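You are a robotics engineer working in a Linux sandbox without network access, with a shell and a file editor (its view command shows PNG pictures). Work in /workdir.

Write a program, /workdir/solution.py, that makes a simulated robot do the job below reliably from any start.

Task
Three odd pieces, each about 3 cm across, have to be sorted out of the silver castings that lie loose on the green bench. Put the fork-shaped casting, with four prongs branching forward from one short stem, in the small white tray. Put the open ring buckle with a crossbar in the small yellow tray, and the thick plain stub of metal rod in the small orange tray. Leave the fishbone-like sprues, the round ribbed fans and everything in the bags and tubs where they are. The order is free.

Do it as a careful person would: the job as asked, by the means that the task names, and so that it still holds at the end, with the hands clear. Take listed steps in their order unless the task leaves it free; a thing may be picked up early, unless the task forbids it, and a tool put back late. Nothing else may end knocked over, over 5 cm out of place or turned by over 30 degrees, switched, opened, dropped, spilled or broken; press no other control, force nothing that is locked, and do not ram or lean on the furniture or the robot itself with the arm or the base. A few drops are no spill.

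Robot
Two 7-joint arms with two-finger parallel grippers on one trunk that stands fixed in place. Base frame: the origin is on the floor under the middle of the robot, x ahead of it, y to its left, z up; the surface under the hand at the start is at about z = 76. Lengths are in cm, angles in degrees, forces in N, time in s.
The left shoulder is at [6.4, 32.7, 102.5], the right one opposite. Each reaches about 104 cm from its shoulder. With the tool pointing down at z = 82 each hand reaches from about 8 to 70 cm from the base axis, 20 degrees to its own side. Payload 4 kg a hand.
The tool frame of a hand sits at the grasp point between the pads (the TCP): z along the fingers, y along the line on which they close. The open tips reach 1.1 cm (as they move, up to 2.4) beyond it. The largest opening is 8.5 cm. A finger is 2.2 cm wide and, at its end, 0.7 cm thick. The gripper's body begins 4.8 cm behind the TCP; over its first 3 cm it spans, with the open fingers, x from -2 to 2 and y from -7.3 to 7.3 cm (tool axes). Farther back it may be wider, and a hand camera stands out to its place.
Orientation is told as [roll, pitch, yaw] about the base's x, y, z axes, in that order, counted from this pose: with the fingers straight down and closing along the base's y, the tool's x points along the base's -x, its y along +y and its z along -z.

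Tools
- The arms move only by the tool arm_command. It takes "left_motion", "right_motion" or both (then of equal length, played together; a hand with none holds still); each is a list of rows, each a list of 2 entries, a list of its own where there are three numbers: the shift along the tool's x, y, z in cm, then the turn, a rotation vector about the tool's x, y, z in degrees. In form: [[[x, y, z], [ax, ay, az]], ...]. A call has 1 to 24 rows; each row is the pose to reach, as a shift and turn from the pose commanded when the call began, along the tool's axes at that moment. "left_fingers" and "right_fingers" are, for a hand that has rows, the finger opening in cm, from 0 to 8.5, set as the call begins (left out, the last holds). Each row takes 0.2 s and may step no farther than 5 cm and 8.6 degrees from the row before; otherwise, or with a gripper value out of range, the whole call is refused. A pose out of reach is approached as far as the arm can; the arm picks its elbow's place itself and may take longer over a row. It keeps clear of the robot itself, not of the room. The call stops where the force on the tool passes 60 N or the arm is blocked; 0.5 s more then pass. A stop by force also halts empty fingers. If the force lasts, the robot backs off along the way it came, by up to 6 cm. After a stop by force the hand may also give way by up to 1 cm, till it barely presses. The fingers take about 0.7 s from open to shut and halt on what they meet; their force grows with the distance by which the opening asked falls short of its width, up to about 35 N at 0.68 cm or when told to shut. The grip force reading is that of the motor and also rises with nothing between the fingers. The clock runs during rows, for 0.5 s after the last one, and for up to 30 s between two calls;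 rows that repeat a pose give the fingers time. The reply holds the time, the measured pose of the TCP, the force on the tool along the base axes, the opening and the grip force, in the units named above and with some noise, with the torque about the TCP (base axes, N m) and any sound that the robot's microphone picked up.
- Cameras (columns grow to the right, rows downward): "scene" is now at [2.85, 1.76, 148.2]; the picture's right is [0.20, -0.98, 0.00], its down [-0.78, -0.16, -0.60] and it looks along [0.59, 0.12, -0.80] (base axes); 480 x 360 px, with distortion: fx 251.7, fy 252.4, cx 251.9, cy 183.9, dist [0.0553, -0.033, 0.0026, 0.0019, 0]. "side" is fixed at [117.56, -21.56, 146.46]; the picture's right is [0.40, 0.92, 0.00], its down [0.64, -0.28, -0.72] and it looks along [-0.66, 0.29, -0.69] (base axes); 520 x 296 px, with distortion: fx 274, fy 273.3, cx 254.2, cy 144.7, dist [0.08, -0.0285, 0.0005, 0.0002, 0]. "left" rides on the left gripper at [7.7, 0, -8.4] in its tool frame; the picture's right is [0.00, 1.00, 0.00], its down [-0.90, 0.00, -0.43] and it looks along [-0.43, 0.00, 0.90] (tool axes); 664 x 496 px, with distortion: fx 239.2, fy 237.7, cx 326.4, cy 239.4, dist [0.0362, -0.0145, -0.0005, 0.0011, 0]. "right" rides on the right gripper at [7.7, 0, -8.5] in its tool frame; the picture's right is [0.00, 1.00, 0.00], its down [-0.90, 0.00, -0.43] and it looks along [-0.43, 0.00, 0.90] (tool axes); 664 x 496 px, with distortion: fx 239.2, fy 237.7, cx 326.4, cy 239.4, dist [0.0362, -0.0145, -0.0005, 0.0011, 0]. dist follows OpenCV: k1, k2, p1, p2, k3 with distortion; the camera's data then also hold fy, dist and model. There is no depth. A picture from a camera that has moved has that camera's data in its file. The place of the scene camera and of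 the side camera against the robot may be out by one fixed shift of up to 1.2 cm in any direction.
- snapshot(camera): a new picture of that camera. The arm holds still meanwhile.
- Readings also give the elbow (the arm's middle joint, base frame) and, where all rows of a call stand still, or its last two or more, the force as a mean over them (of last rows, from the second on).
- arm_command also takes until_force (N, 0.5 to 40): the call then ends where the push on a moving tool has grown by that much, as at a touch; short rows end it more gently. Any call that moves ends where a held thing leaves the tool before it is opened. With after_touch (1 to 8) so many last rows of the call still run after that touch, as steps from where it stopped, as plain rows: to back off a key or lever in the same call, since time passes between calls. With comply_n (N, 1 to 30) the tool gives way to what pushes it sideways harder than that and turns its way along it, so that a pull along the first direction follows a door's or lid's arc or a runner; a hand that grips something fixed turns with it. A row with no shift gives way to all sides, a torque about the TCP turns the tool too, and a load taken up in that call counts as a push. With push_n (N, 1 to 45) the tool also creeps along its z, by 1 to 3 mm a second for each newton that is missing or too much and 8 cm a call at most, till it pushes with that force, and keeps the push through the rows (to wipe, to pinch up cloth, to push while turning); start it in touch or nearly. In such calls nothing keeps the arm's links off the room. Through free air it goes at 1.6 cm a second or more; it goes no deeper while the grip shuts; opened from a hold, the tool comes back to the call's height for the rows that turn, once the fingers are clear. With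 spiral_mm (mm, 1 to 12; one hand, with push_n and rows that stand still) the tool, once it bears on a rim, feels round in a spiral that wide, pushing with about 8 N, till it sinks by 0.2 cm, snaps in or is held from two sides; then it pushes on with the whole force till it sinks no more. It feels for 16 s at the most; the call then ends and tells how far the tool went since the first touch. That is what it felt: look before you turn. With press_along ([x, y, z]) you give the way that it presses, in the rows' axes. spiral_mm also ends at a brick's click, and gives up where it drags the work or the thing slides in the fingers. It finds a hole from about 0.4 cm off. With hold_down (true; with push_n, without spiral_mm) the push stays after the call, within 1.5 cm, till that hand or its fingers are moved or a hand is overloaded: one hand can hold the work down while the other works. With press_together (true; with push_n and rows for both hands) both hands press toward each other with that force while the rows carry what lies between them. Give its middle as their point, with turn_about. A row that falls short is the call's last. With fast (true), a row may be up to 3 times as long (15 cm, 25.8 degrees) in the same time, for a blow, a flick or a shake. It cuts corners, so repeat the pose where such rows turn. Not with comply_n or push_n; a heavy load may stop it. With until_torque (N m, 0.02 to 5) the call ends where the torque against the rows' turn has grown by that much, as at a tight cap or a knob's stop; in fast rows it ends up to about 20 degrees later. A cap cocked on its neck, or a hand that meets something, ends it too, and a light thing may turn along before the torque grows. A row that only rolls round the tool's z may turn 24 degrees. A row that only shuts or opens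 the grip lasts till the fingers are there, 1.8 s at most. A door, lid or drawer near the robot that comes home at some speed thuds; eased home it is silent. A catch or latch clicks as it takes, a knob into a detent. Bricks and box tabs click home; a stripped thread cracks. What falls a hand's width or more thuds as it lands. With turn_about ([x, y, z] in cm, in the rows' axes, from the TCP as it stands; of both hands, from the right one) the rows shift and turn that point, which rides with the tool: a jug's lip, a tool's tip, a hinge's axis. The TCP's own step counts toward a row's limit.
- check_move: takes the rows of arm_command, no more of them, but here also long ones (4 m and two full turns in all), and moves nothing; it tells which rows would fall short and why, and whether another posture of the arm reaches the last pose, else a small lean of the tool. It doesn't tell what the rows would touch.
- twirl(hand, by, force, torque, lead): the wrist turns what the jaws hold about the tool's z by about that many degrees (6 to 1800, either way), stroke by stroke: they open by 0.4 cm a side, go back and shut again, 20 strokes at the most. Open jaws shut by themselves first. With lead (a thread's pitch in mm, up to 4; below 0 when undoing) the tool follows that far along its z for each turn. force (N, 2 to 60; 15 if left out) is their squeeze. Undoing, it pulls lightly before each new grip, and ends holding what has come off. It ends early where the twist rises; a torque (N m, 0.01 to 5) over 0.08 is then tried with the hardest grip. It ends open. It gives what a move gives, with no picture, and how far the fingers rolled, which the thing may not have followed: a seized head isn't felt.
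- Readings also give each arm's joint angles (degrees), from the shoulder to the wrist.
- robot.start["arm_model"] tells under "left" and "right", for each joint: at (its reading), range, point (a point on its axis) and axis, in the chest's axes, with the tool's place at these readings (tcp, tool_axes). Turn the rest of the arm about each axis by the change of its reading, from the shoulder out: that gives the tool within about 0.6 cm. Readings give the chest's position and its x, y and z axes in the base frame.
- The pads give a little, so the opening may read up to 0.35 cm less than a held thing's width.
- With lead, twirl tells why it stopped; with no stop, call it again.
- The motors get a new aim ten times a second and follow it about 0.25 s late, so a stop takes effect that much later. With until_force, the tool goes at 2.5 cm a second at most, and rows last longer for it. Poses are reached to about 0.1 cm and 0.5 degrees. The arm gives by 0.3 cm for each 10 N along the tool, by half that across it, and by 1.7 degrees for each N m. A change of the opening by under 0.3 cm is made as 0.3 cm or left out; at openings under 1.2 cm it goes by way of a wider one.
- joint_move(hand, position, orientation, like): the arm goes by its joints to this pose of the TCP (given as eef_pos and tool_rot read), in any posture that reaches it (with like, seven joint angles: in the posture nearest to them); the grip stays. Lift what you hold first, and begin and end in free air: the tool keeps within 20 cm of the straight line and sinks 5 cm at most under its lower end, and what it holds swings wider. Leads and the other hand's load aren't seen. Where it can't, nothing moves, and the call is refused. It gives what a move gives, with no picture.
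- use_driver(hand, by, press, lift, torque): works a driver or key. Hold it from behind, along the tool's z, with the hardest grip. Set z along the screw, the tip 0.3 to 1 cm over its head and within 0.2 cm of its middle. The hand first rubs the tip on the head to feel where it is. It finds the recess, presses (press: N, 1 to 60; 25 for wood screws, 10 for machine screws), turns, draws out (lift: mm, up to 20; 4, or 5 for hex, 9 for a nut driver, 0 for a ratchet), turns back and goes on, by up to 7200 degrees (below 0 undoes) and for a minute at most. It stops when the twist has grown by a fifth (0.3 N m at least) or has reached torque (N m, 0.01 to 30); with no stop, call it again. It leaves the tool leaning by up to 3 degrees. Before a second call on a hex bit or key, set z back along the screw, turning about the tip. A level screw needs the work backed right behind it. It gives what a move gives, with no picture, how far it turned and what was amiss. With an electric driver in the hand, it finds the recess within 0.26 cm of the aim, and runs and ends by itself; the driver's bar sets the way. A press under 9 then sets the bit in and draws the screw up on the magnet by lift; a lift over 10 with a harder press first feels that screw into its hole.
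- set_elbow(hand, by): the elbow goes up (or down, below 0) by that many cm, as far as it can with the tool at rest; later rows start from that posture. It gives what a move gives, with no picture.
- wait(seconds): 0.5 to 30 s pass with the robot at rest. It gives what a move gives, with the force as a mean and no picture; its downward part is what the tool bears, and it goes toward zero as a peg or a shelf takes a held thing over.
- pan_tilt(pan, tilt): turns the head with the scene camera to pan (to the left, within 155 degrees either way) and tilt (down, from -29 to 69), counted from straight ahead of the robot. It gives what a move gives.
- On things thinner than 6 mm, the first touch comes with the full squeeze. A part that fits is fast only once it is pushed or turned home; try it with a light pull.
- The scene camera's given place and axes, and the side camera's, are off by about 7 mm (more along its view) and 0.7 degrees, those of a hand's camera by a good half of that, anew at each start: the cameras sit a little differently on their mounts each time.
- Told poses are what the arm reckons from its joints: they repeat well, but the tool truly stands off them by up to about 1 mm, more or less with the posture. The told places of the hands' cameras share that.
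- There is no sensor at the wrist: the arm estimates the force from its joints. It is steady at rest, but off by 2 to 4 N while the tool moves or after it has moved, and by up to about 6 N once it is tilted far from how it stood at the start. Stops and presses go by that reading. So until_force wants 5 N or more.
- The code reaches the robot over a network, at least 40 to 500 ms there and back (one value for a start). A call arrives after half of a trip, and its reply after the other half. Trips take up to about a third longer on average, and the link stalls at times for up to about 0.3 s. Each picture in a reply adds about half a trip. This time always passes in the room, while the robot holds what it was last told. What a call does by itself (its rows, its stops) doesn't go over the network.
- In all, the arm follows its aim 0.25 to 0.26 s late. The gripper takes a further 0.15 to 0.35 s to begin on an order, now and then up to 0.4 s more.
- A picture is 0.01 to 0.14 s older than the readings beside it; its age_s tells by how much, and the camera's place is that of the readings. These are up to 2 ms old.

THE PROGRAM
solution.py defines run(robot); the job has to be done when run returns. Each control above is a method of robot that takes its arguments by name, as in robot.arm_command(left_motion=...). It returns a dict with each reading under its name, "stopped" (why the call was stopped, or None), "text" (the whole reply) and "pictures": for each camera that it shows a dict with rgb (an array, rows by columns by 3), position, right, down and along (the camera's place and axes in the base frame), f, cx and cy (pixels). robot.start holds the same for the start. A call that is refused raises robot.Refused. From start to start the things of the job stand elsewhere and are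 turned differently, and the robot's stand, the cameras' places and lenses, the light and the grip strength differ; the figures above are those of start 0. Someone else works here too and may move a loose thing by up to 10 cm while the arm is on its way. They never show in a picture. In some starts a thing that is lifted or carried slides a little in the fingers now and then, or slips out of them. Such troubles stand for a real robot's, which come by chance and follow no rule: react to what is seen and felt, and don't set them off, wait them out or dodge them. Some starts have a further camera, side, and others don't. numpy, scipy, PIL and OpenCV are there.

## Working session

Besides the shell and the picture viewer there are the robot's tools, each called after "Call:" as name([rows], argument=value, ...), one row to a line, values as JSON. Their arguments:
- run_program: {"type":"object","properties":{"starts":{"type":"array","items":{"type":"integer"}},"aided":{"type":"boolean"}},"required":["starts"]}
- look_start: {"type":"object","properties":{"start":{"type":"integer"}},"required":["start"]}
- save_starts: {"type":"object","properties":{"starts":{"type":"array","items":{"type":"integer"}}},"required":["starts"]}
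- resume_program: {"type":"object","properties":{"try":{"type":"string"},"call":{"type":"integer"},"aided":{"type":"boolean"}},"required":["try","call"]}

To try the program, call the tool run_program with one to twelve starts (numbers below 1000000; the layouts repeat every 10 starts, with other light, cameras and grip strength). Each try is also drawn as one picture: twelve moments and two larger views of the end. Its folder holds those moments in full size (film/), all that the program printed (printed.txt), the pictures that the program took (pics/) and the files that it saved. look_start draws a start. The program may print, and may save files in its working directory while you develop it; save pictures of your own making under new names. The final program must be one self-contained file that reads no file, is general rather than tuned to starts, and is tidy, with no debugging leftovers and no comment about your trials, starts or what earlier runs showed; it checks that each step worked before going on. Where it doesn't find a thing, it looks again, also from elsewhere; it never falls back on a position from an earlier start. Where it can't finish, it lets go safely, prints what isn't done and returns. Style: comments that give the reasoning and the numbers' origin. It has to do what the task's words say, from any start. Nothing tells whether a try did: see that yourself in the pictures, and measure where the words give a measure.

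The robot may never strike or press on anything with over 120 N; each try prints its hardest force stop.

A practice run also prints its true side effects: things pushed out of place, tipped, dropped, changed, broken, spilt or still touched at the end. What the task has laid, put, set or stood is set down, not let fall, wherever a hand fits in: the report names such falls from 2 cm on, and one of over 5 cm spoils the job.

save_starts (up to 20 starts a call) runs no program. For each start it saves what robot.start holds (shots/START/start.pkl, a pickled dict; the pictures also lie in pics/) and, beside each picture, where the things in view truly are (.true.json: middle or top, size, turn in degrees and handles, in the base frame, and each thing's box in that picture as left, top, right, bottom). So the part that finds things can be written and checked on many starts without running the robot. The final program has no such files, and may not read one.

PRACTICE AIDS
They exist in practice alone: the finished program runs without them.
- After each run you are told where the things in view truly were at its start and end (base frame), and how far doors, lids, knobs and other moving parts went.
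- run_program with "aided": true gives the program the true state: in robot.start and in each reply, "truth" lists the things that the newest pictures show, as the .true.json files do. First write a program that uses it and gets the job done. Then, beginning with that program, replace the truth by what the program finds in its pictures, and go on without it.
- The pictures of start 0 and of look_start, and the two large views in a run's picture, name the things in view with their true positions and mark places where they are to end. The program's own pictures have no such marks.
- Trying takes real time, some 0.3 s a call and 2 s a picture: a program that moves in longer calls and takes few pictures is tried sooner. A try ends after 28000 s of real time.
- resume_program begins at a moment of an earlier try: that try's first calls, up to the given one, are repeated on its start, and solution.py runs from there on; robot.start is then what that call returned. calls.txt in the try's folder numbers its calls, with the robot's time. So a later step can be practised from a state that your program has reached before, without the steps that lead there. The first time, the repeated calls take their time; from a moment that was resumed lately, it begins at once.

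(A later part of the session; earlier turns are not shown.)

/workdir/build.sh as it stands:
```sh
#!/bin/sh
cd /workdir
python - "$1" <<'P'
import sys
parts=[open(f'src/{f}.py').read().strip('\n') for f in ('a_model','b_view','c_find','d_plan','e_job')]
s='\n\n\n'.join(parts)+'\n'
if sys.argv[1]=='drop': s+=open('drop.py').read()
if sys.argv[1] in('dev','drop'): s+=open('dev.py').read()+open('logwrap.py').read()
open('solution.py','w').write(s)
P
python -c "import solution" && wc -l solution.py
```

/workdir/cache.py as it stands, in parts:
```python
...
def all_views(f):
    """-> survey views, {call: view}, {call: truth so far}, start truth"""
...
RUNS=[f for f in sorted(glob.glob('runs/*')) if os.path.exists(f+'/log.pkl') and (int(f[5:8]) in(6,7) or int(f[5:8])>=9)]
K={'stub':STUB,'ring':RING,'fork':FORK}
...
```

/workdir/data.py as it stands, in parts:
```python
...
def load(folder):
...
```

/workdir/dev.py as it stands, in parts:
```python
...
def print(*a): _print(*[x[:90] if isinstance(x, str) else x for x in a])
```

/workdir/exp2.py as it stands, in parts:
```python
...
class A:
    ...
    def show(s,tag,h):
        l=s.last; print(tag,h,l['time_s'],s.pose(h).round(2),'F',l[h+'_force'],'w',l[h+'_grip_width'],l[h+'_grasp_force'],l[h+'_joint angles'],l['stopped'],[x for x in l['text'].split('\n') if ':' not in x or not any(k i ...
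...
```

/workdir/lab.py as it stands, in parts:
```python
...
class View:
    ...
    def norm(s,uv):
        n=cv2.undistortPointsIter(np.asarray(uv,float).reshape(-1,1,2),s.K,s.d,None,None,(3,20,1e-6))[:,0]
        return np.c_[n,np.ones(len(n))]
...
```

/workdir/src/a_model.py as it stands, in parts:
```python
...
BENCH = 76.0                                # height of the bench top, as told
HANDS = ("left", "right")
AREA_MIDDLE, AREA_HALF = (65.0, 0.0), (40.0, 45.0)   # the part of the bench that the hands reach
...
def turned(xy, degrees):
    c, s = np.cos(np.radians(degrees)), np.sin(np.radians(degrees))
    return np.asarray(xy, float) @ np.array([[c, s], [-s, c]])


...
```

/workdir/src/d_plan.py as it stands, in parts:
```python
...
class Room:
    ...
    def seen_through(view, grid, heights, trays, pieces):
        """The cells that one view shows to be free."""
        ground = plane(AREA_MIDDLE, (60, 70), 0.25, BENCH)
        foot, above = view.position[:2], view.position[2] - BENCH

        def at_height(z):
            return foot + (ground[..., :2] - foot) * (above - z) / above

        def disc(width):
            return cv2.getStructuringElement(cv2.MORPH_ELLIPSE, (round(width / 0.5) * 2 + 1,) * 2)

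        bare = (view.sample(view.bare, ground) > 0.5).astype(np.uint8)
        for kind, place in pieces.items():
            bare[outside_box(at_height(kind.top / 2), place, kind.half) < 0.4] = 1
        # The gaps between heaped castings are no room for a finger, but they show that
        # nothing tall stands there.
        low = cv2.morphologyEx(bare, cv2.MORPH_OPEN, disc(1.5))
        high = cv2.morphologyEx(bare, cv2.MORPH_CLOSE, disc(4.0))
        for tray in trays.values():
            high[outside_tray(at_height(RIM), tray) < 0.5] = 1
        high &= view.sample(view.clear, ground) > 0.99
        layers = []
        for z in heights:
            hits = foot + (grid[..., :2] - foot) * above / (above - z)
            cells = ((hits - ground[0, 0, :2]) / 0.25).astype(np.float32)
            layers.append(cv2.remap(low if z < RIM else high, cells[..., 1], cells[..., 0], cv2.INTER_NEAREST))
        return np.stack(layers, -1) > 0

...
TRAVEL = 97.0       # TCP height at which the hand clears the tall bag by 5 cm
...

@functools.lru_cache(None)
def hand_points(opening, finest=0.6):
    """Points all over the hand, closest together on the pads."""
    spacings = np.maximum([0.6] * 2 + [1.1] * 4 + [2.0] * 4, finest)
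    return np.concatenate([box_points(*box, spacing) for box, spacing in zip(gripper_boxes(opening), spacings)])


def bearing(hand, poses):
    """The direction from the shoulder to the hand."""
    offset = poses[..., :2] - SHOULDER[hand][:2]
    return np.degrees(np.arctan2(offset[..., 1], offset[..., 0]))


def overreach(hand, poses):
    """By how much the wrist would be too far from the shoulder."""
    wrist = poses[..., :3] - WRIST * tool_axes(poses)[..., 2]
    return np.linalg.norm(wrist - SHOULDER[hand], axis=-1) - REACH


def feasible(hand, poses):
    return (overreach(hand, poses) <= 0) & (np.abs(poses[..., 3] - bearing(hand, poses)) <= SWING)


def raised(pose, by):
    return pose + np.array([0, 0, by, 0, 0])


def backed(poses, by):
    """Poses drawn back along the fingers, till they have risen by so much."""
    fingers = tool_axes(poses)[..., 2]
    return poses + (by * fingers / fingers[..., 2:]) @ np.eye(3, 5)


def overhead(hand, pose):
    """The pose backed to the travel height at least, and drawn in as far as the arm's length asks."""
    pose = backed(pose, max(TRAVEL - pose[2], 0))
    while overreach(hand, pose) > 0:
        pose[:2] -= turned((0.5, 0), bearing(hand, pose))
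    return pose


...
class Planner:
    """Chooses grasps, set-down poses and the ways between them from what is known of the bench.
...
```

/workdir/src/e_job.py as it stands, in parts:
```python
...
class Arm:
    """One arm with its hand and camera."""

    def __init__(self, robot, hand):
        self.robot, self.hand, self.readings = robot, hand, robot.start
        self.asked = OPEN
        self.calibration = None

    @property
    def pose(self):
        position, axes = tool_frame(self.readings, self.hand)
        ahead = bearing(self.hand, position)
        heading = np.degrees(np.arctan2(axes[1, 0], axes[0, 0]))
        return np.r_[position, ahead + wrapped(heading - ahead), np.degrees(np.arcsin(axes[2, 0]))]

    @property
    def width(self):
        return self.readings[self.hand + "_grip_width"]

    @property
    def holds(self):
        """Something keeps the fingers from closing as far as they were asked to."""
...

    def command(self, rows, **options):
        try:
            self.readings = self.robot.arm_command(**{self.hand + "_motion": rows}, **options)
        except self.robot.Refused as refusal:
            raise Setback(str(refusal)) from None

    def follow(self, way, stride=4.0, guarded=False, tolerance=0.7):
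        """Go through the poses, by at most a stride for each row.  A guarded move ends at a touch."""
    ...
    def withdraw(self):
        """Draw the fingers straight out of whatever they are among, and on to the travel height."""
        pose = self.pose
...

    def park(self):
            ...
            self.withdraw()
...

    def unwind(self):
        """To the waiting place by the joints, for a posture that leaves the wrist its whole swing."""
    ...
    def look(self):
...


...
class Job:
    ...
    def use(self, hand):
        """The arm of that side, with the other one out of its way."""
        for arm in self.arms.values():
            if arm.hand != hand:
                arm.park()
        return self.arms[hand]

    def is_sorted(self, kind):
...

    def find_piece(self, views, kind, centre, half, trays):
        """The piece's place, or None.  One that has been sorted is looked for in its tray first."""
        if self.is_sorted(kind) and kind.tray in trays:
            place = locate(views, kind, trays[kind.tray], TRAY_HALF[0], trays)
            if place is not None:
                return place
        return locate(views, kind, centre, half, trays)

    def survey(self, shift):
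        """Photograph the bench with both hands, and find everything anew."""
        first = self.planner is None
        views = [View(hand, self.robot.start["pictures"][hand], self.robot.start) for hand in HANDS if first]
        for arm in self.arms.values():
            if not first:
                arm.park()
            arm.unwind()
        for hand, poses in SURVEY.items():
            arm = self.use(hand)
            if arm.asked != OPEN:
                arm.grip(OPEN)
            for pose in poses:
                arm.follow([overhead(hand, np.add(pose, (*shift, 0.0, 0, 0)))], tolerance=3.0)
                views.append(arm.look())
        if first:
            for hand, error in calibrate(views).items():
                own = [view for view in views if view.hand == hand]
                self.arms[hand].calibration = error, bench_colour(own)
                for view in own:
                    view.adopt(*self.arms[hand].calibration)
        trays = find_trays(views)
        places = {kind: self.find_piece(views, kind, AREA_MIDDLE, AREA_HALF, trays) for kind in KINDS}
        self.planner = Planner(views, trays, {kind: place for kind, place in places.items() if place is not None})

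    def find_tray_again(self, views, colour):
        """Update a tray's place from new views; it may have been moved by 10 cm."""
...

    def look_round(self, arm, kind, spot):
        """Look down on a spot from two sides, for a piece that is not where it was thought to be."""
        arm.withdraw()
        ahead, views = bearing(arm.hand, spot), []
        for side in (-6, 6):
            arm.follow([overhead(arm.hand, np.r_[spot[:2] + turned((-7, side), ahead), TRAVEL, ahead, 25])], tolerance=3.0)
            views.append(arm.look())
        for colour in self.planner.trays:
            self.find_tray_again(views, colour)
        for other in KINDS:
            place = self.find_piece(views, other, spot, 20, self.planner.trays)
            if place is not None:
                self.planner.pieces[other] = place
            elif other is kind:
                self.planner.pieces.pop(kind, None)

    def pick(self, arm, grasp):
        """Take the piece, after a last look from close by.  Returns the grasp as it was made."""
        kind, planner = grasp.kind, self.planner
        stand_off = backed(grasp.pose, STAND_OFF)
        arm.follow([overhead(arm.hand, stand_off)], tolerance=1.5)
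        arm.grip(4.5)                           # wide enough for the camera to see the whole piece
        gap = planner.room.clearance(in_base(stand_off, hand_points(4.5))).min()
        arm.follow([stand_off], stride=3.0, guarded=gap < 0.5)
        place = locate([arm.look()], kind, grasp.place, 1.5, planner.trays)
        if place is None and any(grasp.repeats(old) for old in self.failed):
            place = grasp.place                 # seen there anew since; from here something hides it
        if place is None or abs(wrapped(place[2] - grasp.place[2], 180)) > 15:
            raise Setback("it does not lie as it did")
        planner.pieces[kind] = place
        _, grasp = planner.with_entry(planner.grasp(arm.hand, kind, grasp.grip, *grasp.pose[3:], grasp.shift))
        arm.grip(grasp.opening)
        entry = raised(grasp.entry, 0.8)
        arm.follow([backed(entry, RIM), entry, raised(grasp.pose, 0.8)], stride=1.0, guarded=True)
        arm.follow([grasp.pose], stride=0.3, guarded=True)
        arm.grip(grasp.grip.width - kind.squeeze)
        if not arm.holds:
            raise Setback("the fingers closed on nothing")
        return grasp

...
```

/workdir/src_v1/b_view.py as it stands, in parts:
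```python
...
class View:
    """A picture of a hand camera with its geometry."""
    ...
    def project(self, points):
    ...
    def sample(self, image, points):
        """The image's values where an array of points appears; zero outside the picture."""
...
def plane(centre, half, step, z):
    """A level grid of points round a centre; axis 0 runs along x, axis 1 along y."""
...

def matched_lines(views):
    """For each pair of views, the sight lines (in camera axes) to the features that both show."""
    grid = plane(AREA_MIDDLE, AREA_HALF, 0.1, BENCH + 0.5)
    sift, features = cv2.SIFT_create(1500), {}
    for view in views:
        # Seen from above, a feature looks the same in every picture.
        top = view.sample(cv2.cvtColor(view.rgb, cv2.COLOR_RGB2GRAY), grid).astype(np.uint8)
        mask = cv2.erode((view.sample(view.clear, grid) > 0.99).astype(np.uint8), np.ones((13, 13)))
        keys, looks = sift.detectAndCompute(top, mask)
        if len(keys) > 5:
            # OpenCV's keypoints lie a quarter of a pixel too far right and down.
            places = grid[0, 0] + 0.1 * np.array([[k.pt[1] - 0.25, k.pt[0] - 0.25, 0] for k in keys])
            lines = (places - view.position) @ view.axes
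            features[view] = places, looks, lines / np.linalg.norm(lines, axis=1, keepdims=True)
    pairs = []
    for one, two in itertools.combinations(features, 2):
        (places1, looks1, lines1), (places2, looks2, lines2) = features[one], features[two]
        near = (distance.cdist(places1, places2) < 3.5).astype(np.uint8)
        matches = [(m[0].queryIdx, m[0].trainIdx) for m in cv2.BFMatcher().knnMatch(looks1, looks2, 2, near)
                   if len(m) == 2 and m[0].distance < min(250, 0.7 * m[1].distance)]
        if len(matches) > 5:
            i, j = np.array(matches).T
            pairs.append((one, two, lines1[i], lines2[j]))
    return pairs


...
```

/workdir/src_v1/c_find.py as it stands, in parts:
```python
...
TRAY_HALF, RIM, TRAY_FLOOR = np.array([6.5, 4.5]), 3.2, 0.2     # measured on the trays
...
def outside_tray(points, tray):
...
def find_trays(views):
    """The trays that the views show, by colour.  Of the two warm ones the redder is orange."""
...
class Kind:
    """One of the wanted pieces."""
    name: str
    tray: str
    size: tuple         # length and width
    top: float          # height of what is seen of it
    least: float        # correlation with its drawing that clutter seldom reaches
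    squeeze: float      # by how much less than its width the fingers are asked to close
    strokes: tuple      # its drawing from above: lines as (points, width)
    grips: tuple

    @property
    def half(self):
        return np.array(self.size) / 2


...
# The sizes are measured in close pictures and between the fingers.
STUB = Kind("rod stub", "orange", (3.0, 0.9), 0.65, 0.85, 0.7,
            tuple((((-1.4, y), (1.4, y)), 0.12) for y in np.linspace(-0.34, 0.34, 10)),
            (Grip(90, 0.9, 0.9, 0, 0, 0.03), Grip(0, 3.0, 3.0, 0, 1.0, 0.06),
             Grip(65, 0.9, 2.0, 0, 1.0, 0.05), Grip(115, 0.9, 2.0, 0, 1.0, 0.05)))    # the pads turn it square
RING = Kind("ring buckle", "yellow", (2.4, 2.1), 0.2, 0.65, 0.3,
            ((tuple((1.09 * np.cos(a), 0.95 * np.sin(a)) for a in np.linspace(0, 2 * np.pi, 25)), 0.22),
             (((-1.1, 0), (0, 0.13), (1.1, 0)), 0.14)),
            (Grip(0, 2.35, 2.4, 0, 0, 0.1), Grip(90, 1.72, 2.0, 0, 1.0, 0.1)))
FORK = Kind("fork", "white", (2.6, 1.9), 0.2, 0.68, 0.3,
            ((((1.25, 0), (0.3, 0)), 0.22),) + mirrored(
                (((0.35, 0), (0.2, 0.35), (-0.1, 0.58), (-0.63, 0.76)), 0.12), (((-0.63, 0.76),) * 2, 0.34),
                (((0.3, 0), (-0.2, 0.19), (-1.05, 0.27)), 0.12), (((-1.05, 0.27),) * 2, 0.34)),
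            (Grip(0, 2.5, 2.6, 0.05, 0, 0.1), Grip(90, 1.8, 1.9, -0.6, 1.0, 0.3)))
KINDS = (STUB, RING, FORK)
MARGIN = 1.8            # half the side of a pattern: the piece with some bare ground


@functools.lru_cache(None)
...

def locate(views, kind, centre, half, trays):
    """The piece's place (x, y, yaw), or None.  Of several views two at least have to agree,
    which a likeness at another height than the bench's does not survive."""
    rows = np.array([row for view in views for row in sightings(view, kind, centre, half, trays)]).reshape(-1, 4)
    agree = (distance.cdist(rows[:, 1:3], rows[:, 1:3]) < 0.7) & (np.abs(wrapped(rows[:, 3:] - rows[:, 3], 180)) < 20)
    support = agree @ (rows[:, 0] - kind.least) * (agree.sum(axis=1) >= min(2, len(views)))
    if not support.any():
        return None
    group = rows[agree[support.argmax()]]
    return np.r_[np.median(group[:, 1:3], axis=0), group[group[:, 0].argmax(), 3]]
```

```bash
cd /workdir && cat > t35.py <<'P'
import pickle,numpy as np,cv2,collections
np.set_printoptions(suppress=True,linewidth=220,precision=2)
R=pickle.load(open('t34.pkl','rb')); rows=[]
for n in('stub','ring','fork'):
    for ring in(None,.4):
        A=[r for r in R if r['n']==n and r['ring']==ring]
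        t=[r for r in A if r['true']]; f=[r for r in A if not r['true'] and r['c']>1.35 and (r['bare']>.3 or r['tray'])]
        # second-best score of agreeing false sightings
        two=[]
        for r in f:
            o=[q['score'] for q in f if q['f']==r['f'] and q['vi']!=r['vi'] and np.linalg.norm(q['p'][:2]-r['p'][:2])<.7 and abs((q['p'][2]-r['p'][2]+90)%180-90)<20]
            two.append(min(r['score'],max(o,default=0)))
        print(n,ring,len(t),'true',np.percentile([r['score'] for r in t],[5,25,50]),'coarse',np.percentile([r['coarse'] for r in t],[5,25,50]),'nbare',np.percentile([r['nbare'] for r in t],[5,25,50]),'false',len(f),np.sort([r['score'] for r in f])[::-1][[0,1,2,5,10,20]] if len(f)>20 else [round(r['score'],2) for r in f],'two',np.sort(two)[::-1][:16:2])
        f.sort(key=lambda r:-r['score']); ims=[]
        for r in f[:15]:
            im=r['im'].copy(); cv2.putText(im,'%.2f %.1f'%(r['score'],r['nbare']),(2,12),0,.45,(255,0,0),1); ims.append(im)
        rows.append(np.hstack(ims+[np.zeros((100,100,3),np.uint8)]*(15-len(ims))))
cv2.imwrite('view/m.png',np.vstack(rows)[...,::-1])
P
python t35.py
```

```text
stub None 150 true [0.92 0.97 0.98] coarse [0.89 0.94 0.96] nbare [0.55 0.86 0.93] false 494 [0.97 0.91 0.9  0.89 0.88 0.88] two [0.85 0.84 0.84 0.83 0.83 0.83 0.82 0.82]
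stub 0.4 152 true [0.88 0.96 0.97] coarse [0.86 0.92 0.94] nbare [0.37 0.85 0.92] false 311 [0.97 0.92 0.91 0.89 0.88 0.86] two [0.83 0.81 0.8  0.79 0.79 0.79 0.77 0.77]
ring None 157 true [0.71 0.85 0.89] coarse [0.68 0.81 0.86] nbare [0.5  0.73 0.84] false 399 [0.81 0.8  0.79 0.56 0.51 0.5 ] two [0.5  0.5  0.48 0.48 0.48 0.47 0.47 0.47]
ring 0.4 156 true [0.67 0.82 0.87] coarse [0.63 0.77 0.83] nbare [0.5  0.74 0.84] false 31 [0.77 0.76 0.75 0.51 0.47 0.44] two [0 0 0 0 0 0 0 0]
fork None 164 true [0.68 0.82 0.89] coarse [0.61 0.74 0.8 ] nbare [0.   0.85 0.96] false 572 [0.78 0.73 0.66 0.64 0.63 0.62] two [0.62 0.61 0.61 0.61 0.61 0.61 0.61 0.61]
fork 0.4 163 true [0.63 0.78 0.86] coarse [0.58 0.67 0.75] nbare [0.   0.86 0.96] false 273 [0.72 0.64 0.61 0.58 0.57 0.56] two [0.57 0.55 0.55 0.55 0.55 0.54 0.54 0.54]
```

View /workdir/view/m.png

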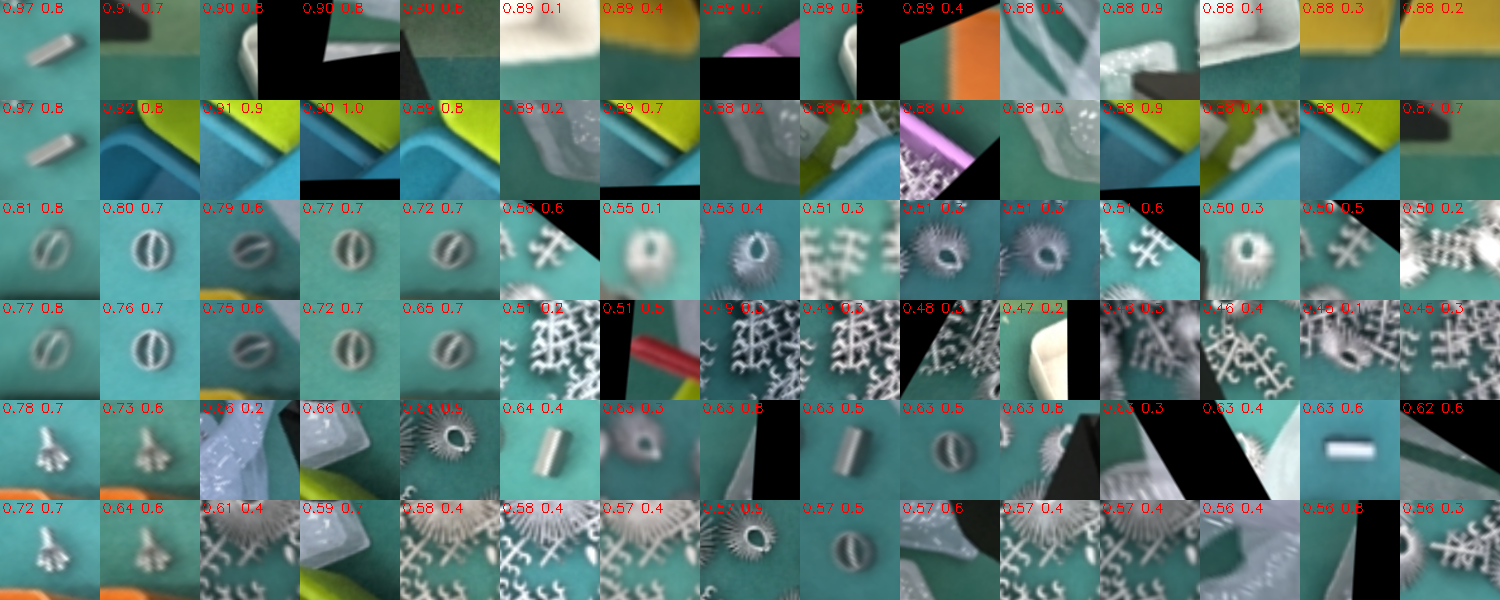

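```bash
cd /workdir && cp -r src src_v2 && python - <<'P'
s=open('src/c_find.py').read()
a=s.index('@functools.lru_cache(None)\ndef pattern'); b=s.index('def locate(')
new='''@functools.lru_cache(None)
def pattern(kind, yaw, step):
    """A piece as it shows in a top view with pixels of that step, and the mask of what lies
    within 4 mm of its metal.  Only that is compared, so that neighbours do not count."""
    half, fine = round(MARGIN / step), 5
    image = np.zeros(((2 * half + 1) * fine,) * 2, np.uint8)
    for points, width in kind.strokes:
        pixels = (turned(points, yaw)[:, ::-1] / step + half + 0.5) * fine - 0.5
        cv2.polylines(image, [np.round(pixels * 16).astype(np.int32)], False, 255, round(width / step * fine), shift=4)
    small = cv2.resize(image.astype(np.float32) / 255, (2 * half + 1,) * 2, interpolation=cv2.INTER_AREA)
    drawn = cv2.GaussianBlur(small, (0, 0), kind.blur / step)
    return drawn, cv2.dilate((drawn > 0.24).astype(np.float32), disc(0.8, step))


def correlation(top, drawn, mask):
    """Normalised correlation under a mask.  A spread under 3 grey levels is only grain."""
    shape, count = (drawn - drawn[mask > 0].mean()) * mask, mask.sum()
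    fit, total, squares = (cv2.matchTemplate(image, weights, cv2.TM_CCORR)
                           for image, weights in ((top, shape), (top, mask), (top * top, mask)))
    return fit / np.linalg.norm(shape) / np.sqrt(np.maximum(squares - total ** 2 / count, 3 ** 2 * count))


def peaks(view, image, kind, centre, half, step, yaws, count):
    """The places (score, x, y, yaw) where the image, seen from above, is most like the piece."""
    grid = plane(centre, np.add(half, MARGIN), step, BENCH + kind.top)
    top, clear = view.sample(image, grid), view.sample(view.clear, grid) > 0.99
    if clear.sum() * step ** 2 < 4:
        return []
    top[~clear] = np.percentile(top[clear], 30)
    top = cv2.morphologyEx(top, cv2.MORPH_TOPHAT, disc(kind.sieve, step))
    scores = np.array([correlation(top, *pattern(kind, yaw % 360, step)) for yaw in yaws])
    border = round(MARGIN / step)
    places, best, found = grid[border:-border, border:-border, :2], scores.max(axis=0), []
    best[~clear[border:-border, border:-border]] = 0
    for _ in range(count):
        i, j = np.unravel_index(best.argmax(), best.shape)
        found.append((best[i, j], *places[i, j], yaws[scores[:, i, j].argmax()]))
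        best[np.abs(places - places[i, j]).max(axis=-1) < 2] = 0
    return found


def matches(view, image, kind, centre, half):
    """Search coarsely, then finely.  Gives the score, the place (x, y, yaw), how many times as
    bright as the ground beside it the metal is, and the share of that ground that is bare bench."""
    for coarse, x, y, yaw in peaks(view, image, kind, centre, half, 0.15, range(0, 360, 15), 5):
        if coarse > kind.least - 0.15:
            for score, x, y, yaw in peaks(view, image, kind, (x, y), 0.24, 0.04, range(yaw - 12, yaw + 13, 2), 1):
                grid, (drawn, mask) = plane((x, y), MARGIN, 0.04, BENCH + kind.top), pattern(kind, yaw % 360, 0.04)
                clear, top = view.sample(view.clear, grid) > 0.99, view.sample(image, grid)
                metal, ground = drawn > 0.65 * drawn.max(), clear & (mask > 0) & (drawn < 0.05)
                if score > kind.least and clear[metal].mean() > 0.6 and ground.any():
                    yield (score, np.array([x, y, yaw]), top[metal & clear].mean() / (np.median(top[ground]) + 1e-3),
                           view.sample(view.bare, grid)[ground].mean())


def sightings(view, kind, centre, half, trays):
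    """Where the view shows the piece, as rows of (score, x, y, yaw)."""
    # The weakest channel is high on silver and low on green, yellow and orange.
    silver = view.rgb.min(axis=2)
    for score, place, contrast, bare in matches(view, silver, kind, centre, half):
        # A streak has too little contrast; what lies in a bag or a tub has no bench beside it.
        if contrast > 1.3 and (bare > 0.25 or any(outside_tray(place, tray) < -0.8 for tray in trays.values())):
            yield score, *place
    if kind is FORK and "white" in trays:
        for score, place, contrast, _ in matches(view, -1.0 * silver, FORK_ON_WHITE, trays["white"], TRAY_HALF[0]):
            sought = (np.abs(place[:2] - centre[:2]) < half).all()
            if contrast < 0.93 and sought and outside_tray(place, trays["white"]) < -1.2:
                yield score, *place


'''
s=s[:a]+new+s[b:]
s=s.replace('''    least: float        # correlation with its drawing that clutter seldom reaches
    squeeze: float      # by how much less than its width the fingers are asked to close
    strokes: tuple      # its drawing from above: lines as (points, width)
    grips: tuple
''','''    sieve: float        # bright things wider than this, such as trays, are no part of it
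    least: float        # correlation with its drawing that clutter seldom reaches
    squeeze: float      # by how much less than its width the fingers are asked to close
    strokes: tuple      # its drawing from above: lines as (points, width)
    grips: tuple
    blur: float = 0.06  # of the drawing: about half a pixel of a survey picture
''')
s=s.replace('0.65, 0.85, 0.7,','0.65, 1.5, 0.89, 0.7,').replace('(2.4, 2.1), 0.2, 0.65, 0.3','(2.4, 2.1), 0.2, 0.9, 0.58, 0.3').replace('(2.6, 1.9), 0.2, 0.68, 0.3','(2.6, 1.9), 0.2, 0.9, 0.63, 0.3')
s=s.replace('''KINDS = (STUB, RING, FORK)
''','''KINDS = (STUB, RING, FORK)
# Silver hardly shows on white; there the fork is a dark smudge, its shadow between the prongs.
FORK_ON_WHITE = replace(FORK, sieve=2.4, blur=0.2)
''')
open('src/c_find.py','w').write(s)
s=open('src/b_view.py').read()
s=s.replace('''def matched_lines(views):''','''def disc(width, step):
    """A round structuring element for a grid of that step."""
    return cv2.getStructuringElement(cv2.MORPH_ELLIPSE, (round(width / step / 2) * 2 + 1,) * 2)


def matched_lines(views):''')
open('src/b_view.py','w').write(s)
s=open('src/d_plan.py').read()
s=s.replace('''        def disc(width):
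            return cv2.getStructuringElement(cv2.MORPH_ELLIPSE, (round(width / 0.5) * 2 + 1,) * 2)

''','').replace('disc(1.5))','disc(1.5, 0.25))').replace('disc(4.0))','disc(4.0, 0.25))')
open('src/d_plan.py','w').write(s)
P
cat > t36.py <<'P'
"""sightings in every recorded view: hits and false ones"""
exec(open('cache.py').read())
from multiprocessing import Pool
def one(f):
    cv2.setNumThreads(1)
    S,V,TT,T=all_views(f); out=[]; trays=find_trays(S); last=dict(T)
    for j,(i,v) in enumerate(V.items()):
        last={**last,**TT[i]}
        tr={**trays,**{c:np.r_[last[c][:2],last[c][3]] for c in trays if c in last}}
        for n,k in K.items():
            p=last[n]; d=np.linalg.norm(v.position-p[:3]); uv=v.project(p[:3])
            vis=n in TT[i] and d<42 and 10<uv[0]<654 and 10<uv[1]<486 and v.clear[int(uv[1]),int(uv[0])] and p[2]<76.9
            edge={c:float(outside_tray(p,t)) for c,t in tr.items()}; where=next((c for c in tr if edge[c]<0),'bench')
            full=j<10 and j%2==int(f[-1])%2 or j>=10 and j%6==0
            if not(full or vis): continue
            rows=np.array(list(sightings(v,k,np.array(AREA_MIDDLE),AREA_HALF,tr) if full else sightings(v,k,p,4,tr))).reshape(-1,4)
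            out.append(dict(f=f,i=i,n=n,vis=vis,full=full,where=where,edge=min(edge.values()),d=d,p=p,moved=np.linalg.norm(p[:2]-T[n][:2])>1,rows=rows,tr=tr))
    return out
with Pool(2) as P: R=sum(P.map(one,[r for r in RUNS if int(r[5:8])>=10],1),[])
pickle.dump(R,open('t36.pkl','wb'))
P
cat > t37.py <<'P'
import pickle,numpy as np
np.set_printoptions(suppress=True,linewidth=220,precision=2)
R=pickle.load(open('t36.pkl','rb'))
for r in R:
    e=np.linalg.norm(r['rows'][:,1:3]-r['p'][:2],axis=1); r['hit']=r['rows'][e<1.0]; r['false']=r['rows'][e>1.5]; r['err']=e[e<1.0]
for n in('stub','ring','fork'):
    cats={'free':lambda r:r['where']=='bench' and r['edge']>2.5 and not r['moved'],'moved':lambda r:r['where']=='bench' and r['edge']>2.5 and r['moved'] and r['f'][-2:] not in('35','43'),
          'wall':lambda r:r['where']=='bench' and r['edge']<=2.5,'fan':lambda r:r['f'][-2:] in('35','43') and r['moved'] and r['where']=='bench' and n=='fork','tray':lambda r:r['where']!='bench'}
    for c,fn in cats.items():
      for lo,hi in((0,22),(22,42)):
        A=[r for r in R if r['n']==n and r['vis'] and fn(r) and lo<r['d']<hi]; H=[r for r in A if len(r['hit'])]
        if A: print(f'{n:5}{c:6}{lo:3}{len(A):4}{len(H):4}',np.percentile([r['hit'][0,0] for r in H],[0,10,50]) if H else '', 'err',np.percentile([r['err'][0] for r in H],[50,90]) if H else '',[(r['f'][-2:],r['i']) for r in A if not len(r['hit'])][:8] if lo==0 else '')
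    F=[(r['f'][-2:],r['i'],*np.round(x,2).tolist()) for r in R if r['n']==n for x in r['false']]
    print(' false',len(F),'of',sum(r['full'] for r in R if r['n']==n),sorted(F,key=lambda x:-x[2])[:14])
P
time python t36.py; python t37.py
```

```text
stub free    0  30  29 [0.96 0.97 0.98] err [0.16 0.25] [('35', 28)]
stub free   22  95  90 [0.91 0.97 0.98] err [0.18 0.37] 
stub moved   0   3   3 [0.98 0.98 0.99] err [0.12 0.36] []
stub moved  22   7   6 [0.97 0.97 0.99] err [0.17 0.34] 
stub wall    0  11   9 [0.89 0.95 0.97] err [0.16 0.21] [('50', 64), ('52', 121)]
stub wall   22  24  23 [0.96 0.97 0.98] err [0.19 0.3 ] 
stub tray    0  31  31 [0.92 0.95 0.97] err [0.14 0.26] []
stub tray   22 168 165 [0.92 0.95 0.96] err [0.21 0.39] 
 false 3 of 194 [('53', 144, 0.9, 93.76, -41.52, 58.0), ('53', 144, 0.9, 96.58, -37.49, 56.0), ('51', 209, 0.89, 95.29, -37.59, 56.0)]
ring free    0  35  35 [0.83 0.87 0.94] err [0.15 0.26] []
ring free   22 102 101 [0.71 0.89 0.94] err [0.17 0.28] 
ring moved   0   8   8 [0.86 0.89 0.94] err [0.12 0.28] []
ring moved  22  16  16 [0.92 0.93 0.95] err [0.17 0.25] 
ring wall    0  31  23 [0.63 0.75 0.87] err [0.12 0.24] [('32', 80), ('32', 90), ('32', 102), ('32', 114), ('32', 126), ('32', 138), ('32', 243), ('32', 253)]
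ring wall   22  74  69 [0.68 0.79 0.87] err [0.19 0.36] 
ring tray    0  33  33 [0.73 0.88 0.93] err [0.17 0.43] []
ring tray   22 130 130 [0.82 0.87 0.91] err [0.26 0.49] 
 false 3 of 194 [('50', 8, 0.64, 91.03, -34.31, 251.0), ('53', 42, 0.58, 84.5, -43.24, 257.0), ('59', 159, 0.58, 87.2, -43.84, 249.0)]
fork free    0  34  34 [0.72 0.92 0.94] err [0.12 0.22] []
fork free   22 135 130 [0.69 0.82 0.9 ] err [0.2  0.36] 
fork moved   0   5   5 [0.91 0.91 0.93] err [0.06 0.13] []
fork moved  22  28  28 [0.76 0.82 0.88] err [0.18 0.26] 
fork wall    0   1   1 [0.92 0.92 0.92] err [0.19 0.19] []
fork wall   22  18  18 [0.8  0.82 0.9 ] err [0.23 0.45] 
fork fan    22  44  32 [0.65 0.7  0.85] err [0.16 0.48] 
fork tray    0  15  12 [0.64 0.65 0.73] err [0.21 0.66] [('31', 102), ('34', 90), ('47', 75)]
fork tray   22  60  58 [0.64 0.71 0.78] err [0.31 0.69] 
 false 8 of 194 [('47', 19, 0.77, 42.06, 14.7, 343.0), ('50', 21, 0.76, 45.95, 24.05, 304.0), ('50', 154, 0.74, 50.34, 23.19, 345.0), ('47', 75, 0.73, 41.39, 13.09, 334.0), ('34', 38, 0.71, 41.4, 7.82, 129.0), ('53', 158, 0.68, 45.51, 21.47, 195.0), ('50', 112, 0.67, 43.14, 23.63, 272.0), ('55', 42, 0.67, 41.55, 12.64, 332.0)]
real	5m9.230s
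user	9m54.840s
sys	0m11.946s
```

```bash
cd /workdir && cat > t38.py <<'P'
exec(open('cache.py').read())
R=pickle.load(open('t36.pkl','rb')); ims=[]; want=[]
for r in R:
    e=np.linalg.norm(r['rows'][:,1:3]-r['p'][:2],axis=1)
    if r['n']=='fork':
        for x in r['rows'][e>1.5]: want.append((r,x[1:3],'F%.2f'%x[0]))
        if r['vis'] and r['where']=='white' and not (e<1).any(): want.append((r,r['p'][:2],'miss'))
    elif r['vis'] and r['d']<22 and not (e<1).any(): want.append((r,r['p'][:2],'miss'))
C={}
for r,p,t in sorted(want,key=lambda w:w[0]['f']):
    if r['f'] not in C: C={r['f']:all_views(r['f'])[1]}
    v=C[r['f']][r['i']]; im=v.sample(v.rgb,plane(p,5,.05,BENCH+.2)).astype(np.uint8); cv2.putText(im,f"{r['f'][-2:]} {r['i']} {t}",(2,14),0,.5,(255,0,0),1); ims.append(im)
    if r['n']=='fork': print(r['f'],r['i'],t,[(round(float(a),2),b,round(float(c),2)) for a,b,c,d in matches(v,-1.*v.rgb.min(axis=2),replace(FORK_ON_WHITE,least=.4),p,1)], outside_tray(p,r['tr']['white']))
while len(ims)%8: ims.append(ims[0]*0)
cv2.imwrite('view/m.png',np.vstack([np.hstack(ims[i:i+8]) for i in range(0,len(ims),8)])[...,::-1])
P
python t38.py
```

```text
runs/010_start31 102 miss [(0.56, array([ 39.11,  19.98, 207.  ]), 0.78)] -3.200377129290983
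runs/010_start34 38 F0.71 [(0.71, array([ 41.4 ,   7.82, 129.  ]), 0.25)] -1.3523333984374943
runs/010_start34 90 miss [(0.63, array([ 46.3 ,   8.08, 297.  ]), 0.74)] -4.451354806492332
runs/010_start47 19 F0.77 [(0.77, array([ 42.06,  14.7 , 343.  ]), 0.92)] -3.3964682039682548
runs/010_start47 75 F0.73 [(0.71, array([ 41.39,  13.09, 334.  ]), 0.86)] -1.7252538820360055
runs/010_start47 75 miss [(0.64, array([ 41.93,  15.82, 102.  ]), 0.75)] -4.290642774599579
runs/012_start50 21 F0.76 [(0.76, array([ 45.95,  24.05, 304.  ]), 0.92)] -4.089871737627603
runs/012_start50 112 F0.67 [(0.65, array([ 43.14,  23.62, 270.  ]), 0.86)] -1.351979611560055
runs/012_start50 154 F0.74 [(0.74, array([ 50.34,  23.19, 345.  ]), 0.82)] -1.249457216366575
runs/012_start53 158 F0.68 [(0.68, array([ 45.5 ,  21.47, 195.  ]), 0.82)] -1.5099251119057806
runs/012_start55 42 F0.67 [(0.67, array([ 41.55,  12.64, 332.  ]), 0.24)] -4.17626412652773
runs/012_start56 138 miss [(0.63, array([ 44.03,  14.45, 102.  ]), 0.9)] -3.4722284545439552
runs/012_start58 164 miss [(0.71, array([ 47.3,  14.2, 116. ]), 0.94)] -3.9244928542976742
```

View /workdir/view/m.png

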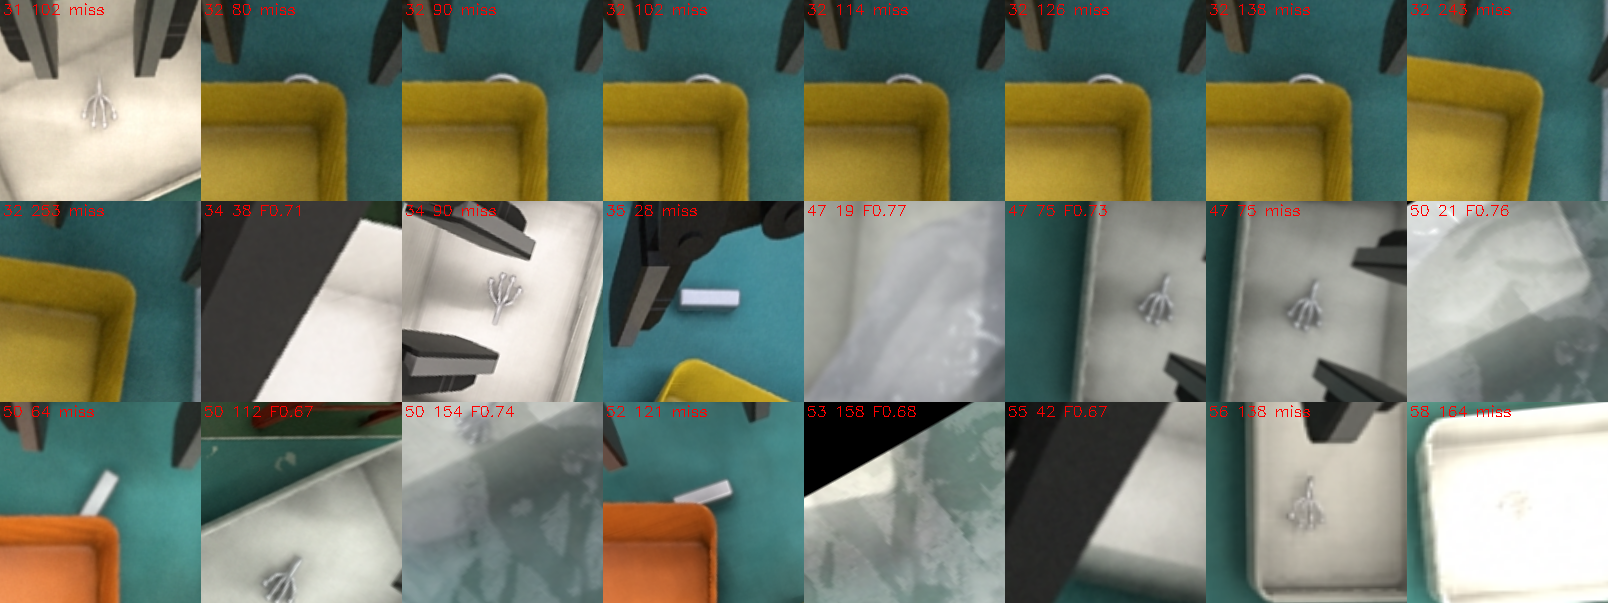

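```bash
cd /workdir && python - <<'P'
s=open('src/c_find.py').read()
s=s.replace('''    """A piece as it shows in a top view with pixels of that step, and the mask of what lies
    within 4 mm of its metal.  Only that is compared, so that neighbours do not count."""''','''    """A piece as it shows in a top view with pixels of that step, and the mask of what lies
    close to its metal.  Only that is compared, so that neighbours do not count."""''')
s=s.replace("disc(0.8, step))","disc(kind.sieve, step))")
s=s.replace("    top = cv2.morphologyEx(top, cv2.MORPH_TOPHAT, disc(kind.sieve, step))","    top = cv2.morphologyEx(cv2.GaussianBlur(top, (0, 0), kind.blur / step), cv2.MORPH_TOPHAT, disc(kind.sieve, step))")
s=s.replace("FORK_ON_WHITE = replace(FORK, sieve=2.4, blur=0.2)","FORK_ON_WHITE = replace(FORK, sieve=2.4, blur=0.2, least=0.72)")
s=s.replace("0.2, 0.9, 0.58, 0.3","0.2, 0.8, 0.58, 0.3").replace("0.2, 0.9, 0.63, 0.3","0.2, 0.8, 0.63, 0.3")
open('src/c_find.py','w').write(s)
P
time python t36.py; python t37.py
```

```text
stub free    0  30  30 [0.9  0.97 0.98] err [0.16 0.27] []
stub free   22  95  91 [0.91 0.97 0.98] err [0.18 0.37] 
stub moved   0   3   3 [0.98 0.98 0.99] err [0.12 0.36] []
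stub moved  22   7   6 [0.98 0.98 0.99] err [0.17 0.34] 
stub wall    0  11  11 [0.9  0.91 0.98] err [0.17 0.23] []
stub wall   22  24  23 [0.97 0.97 0.98] err [0.19 0.3 ] 
stub tray    0  31  31 [0.94 0.96 0.98] err [0.15 0.26] []
stub tray   22 168 165 [0.95 0.96 0.97] err [0.21 0.39] 
 false 17 of 194 [('40', 4, 0.91, 40.21, -17.18, 90.0), ('50', 4, 0.91, 45.76, 16.46, 0.0), ('52', 79, 0.91, 64.4, -42.0, 79.0), ('35', 76, 0.9, 40.89, 6.56, 169.0), ('40', 4, 0.9, 45.87, 16.2, 0.0), ('43', 23, 0.9, 91.25, 17.25, 24.0), ('48', 12, 0.9, 96.5, -26.62, 131.0), ('50', 140, 0.9, 99.57, -21.64, 88.0), ('52', 142, 0.9, 29.86, -9.56, 90.0), ('58', 12, 0.9, 96.2, -26.62, 131.0), ('58', 164, 0.9, 64.21, 21.19, 94.0), ('59', 41, 0.9, 96.39, 17.4, 24.0), ('32', 8, 0.89, 66.59, 7.84, -2.0), ('32', 146, 0.89, 53.48, -32.92, 158.0)]
ring free    0  35  35 [0.85 0.92 0.97] err [0.15 0.26] []
ring free   22 102 101 [0.72 0.89 0.93] err [0.16 0.3 ] 
ring moved   0   8   8 [0.9  0.91 0.96] err [0.11 0.28] []
ring moved  22  16  16 [0.91 0.92 0.94] err [0.17 0.25] 
ring wall    0  31  23 [0.63 0.74 0.86] err [0.13 0.24] [('32', 80), ('32', 90), ('32', 102), ('32', 114), ('32', 126), ('32', 138), ('32', 243), ('32', 253)]
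ring wall   22  74  69 [0.68 0.78 0.87] err [0.19 0.36] 
ring tray    0  33  33 [0.74 0.91 0.94] err [0.17 0.43] []
ring tray   22 130 130 [0.83 0.87 0.91] err [0.26 0.53] 
 false 3 of 194 [('50', 8, 0.64, 91.03, -34.31, 251.0), ('53', 42, 0.58, 84.5, -43.2, 257.0), ('59', 159, 0.58, 87.2, -43.8, 249.0)]
fork free    0  34  34 [0.74 0.91 0.94] err [0.12 0.23] []
fork free   22 135 130 [0.68 0.79 0.88] err [0.2  0.36] 
fork moved   0   5   5 [0.89 0.89 0.91] err [0.06 0.13] []
fork moved  22  28  28 [0.72 0.78 0.85] err [0.18 0.27] 
fork wall    0   1   1 [0.94 0.94 0.94] err [0.19 0.19] []
fork wall   22  18  18 [0.76 0.79 0.89] err [0.22 0.45] 
fork fan    22  44  33 [0.67 0.71 0.84] err [0.16 0.46] 
fork tray    0  15  14 [0.81 0.82 0.88] err [0.3 0.6] [('36', 76)]
fork tray   22  60  59 [0.74 0.83 0.89] err [0.25 0.56] 
 false 4 of 194 [('55', 42, 0.83, 41.55, 12.6, 336.0), ('34', 38, 0.81, 42.0, 7.41, 336.0), ('58', 77, 0.79, 49.86, 10.2, 172.0), ('52', 79, 0.75, 36.48, 15.21, 153.0)]
real	5m14.751s
user	9m55.892s
sys	0m11.522s
```

```bash
cd /workdir && python - <<'P'
s=open('src/c_find.py').read()
s=s.replace('0.65, 1.5, 0.89, 0.7,','0.65, 1.5, 0.92, 0.7,')
open('src/c_find.py','w').write(s)
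s=open('src/e_job.py').read()
s=s.replace('''    def command(self, rows, **options):''','''    @property
    def wound_up(self):
        """The upper arm has swung over the vertical, which leaves the joints that roll near their ends."""
        return np.abs(self.readings[self.hand + "_joint angles"][0:5:2]).max() > 100

    def command(self, rows, **options):''')
s=s.replace('''        """The arm of that side, with the other one out of its way."""
        for arm in self.arms.values():
            if arm.hand != hand:
                arm.park()
        return self.arms[hand]''','''        """The arm of that side in a good posture, with the other one out of its way."""
        for other in self.arms.values():
            if other.hand != hand:
                other.park()
        arm = self.arms[hand]
        if arm.wound_up:
            arm.park()
            arm.unwind()
        return arm''')
s=s.replace('''        views = [View(hand, self.robot.start["pictures"][hand], self.robot.start) for hand in HANDS if first]
        for arm in self.arms.values():
            if not first:
                arm.park()
            arm.unwind()
''','''        views = []
        if first:
            for hand, arm in self.arms.items():
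                views.append(View(hand, self.robot.start["pictures"][hand], self.robot.start))
                arm.unwind()
''')
a=s.index('    def look_round('); b=s.index('    def pick(')
s=s[:a]+'''    def look_round(self, arm, kind, spot):
        """Look down on a spot for a piece that is not where it was thought to be: from two sides,
        and then from two more, since a bag or a tray may hide it from one."""
        arm.withdraw()
        pieces, trays = self.planner.pieces, self.planner.trays
        pieces.pop(kind, None)
        ahead, views = bearing(arm.hand, spot), []
        for offsets in ((-7, -6), (-7, 6)), ((-3, 0), (-12, 0)):
            for place in spot[:2] + turned(offsets, ahead):
                arm.follow([overhead(arm.hand, np.r_[place, TRAVEL, ahead, 25])], tolerance=3.0)
                views.append(arm.look())
            for colour in trays:
                self.find_tray_again(views, colour)
            pieces.update(self.find_pieces(views, spot, 20, trays))
            if kind in pieces:
                break

'''+s[b:]
a=s.index('    def find_piece('); b=s.index('    def survey(')
s=s[:a]+'''    def find_pieces(self, views, centre, half, trays):
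        """The places of the pieces that the views show.  A sorted one is looked for in its tray first."""
        places = {}
        for kind in KINDS:
            in_tray = [(trays[kind.tray], TRAY_HALF[0])] if self.is_sorted(kind) and kind.tray in trays else []
            for region in in_tray + [(centre, half)]:
                place = locate(views, kind, *region, trays)
                if place is not None:
                    places[kind] = place
                    break
        return places

'''+s[b:]
s=s.replace('''        places = {kind: self.find_piece(views, kind, AREA_MIDDLE, AREA_HALF, trays) for kind in KINDS}
        self.planner = Planner(views, trays, {kind: place for kind, place in places.items() if place is not None})''','''        self.planner = Planner(views, trays, self.find_pieces(views, AREA_MIDDLE, AREA_HALF, trays))''')
open('src/e_job.py','w').write(s)
P
./build.sh dev
```

```text
1131 solution.py
```

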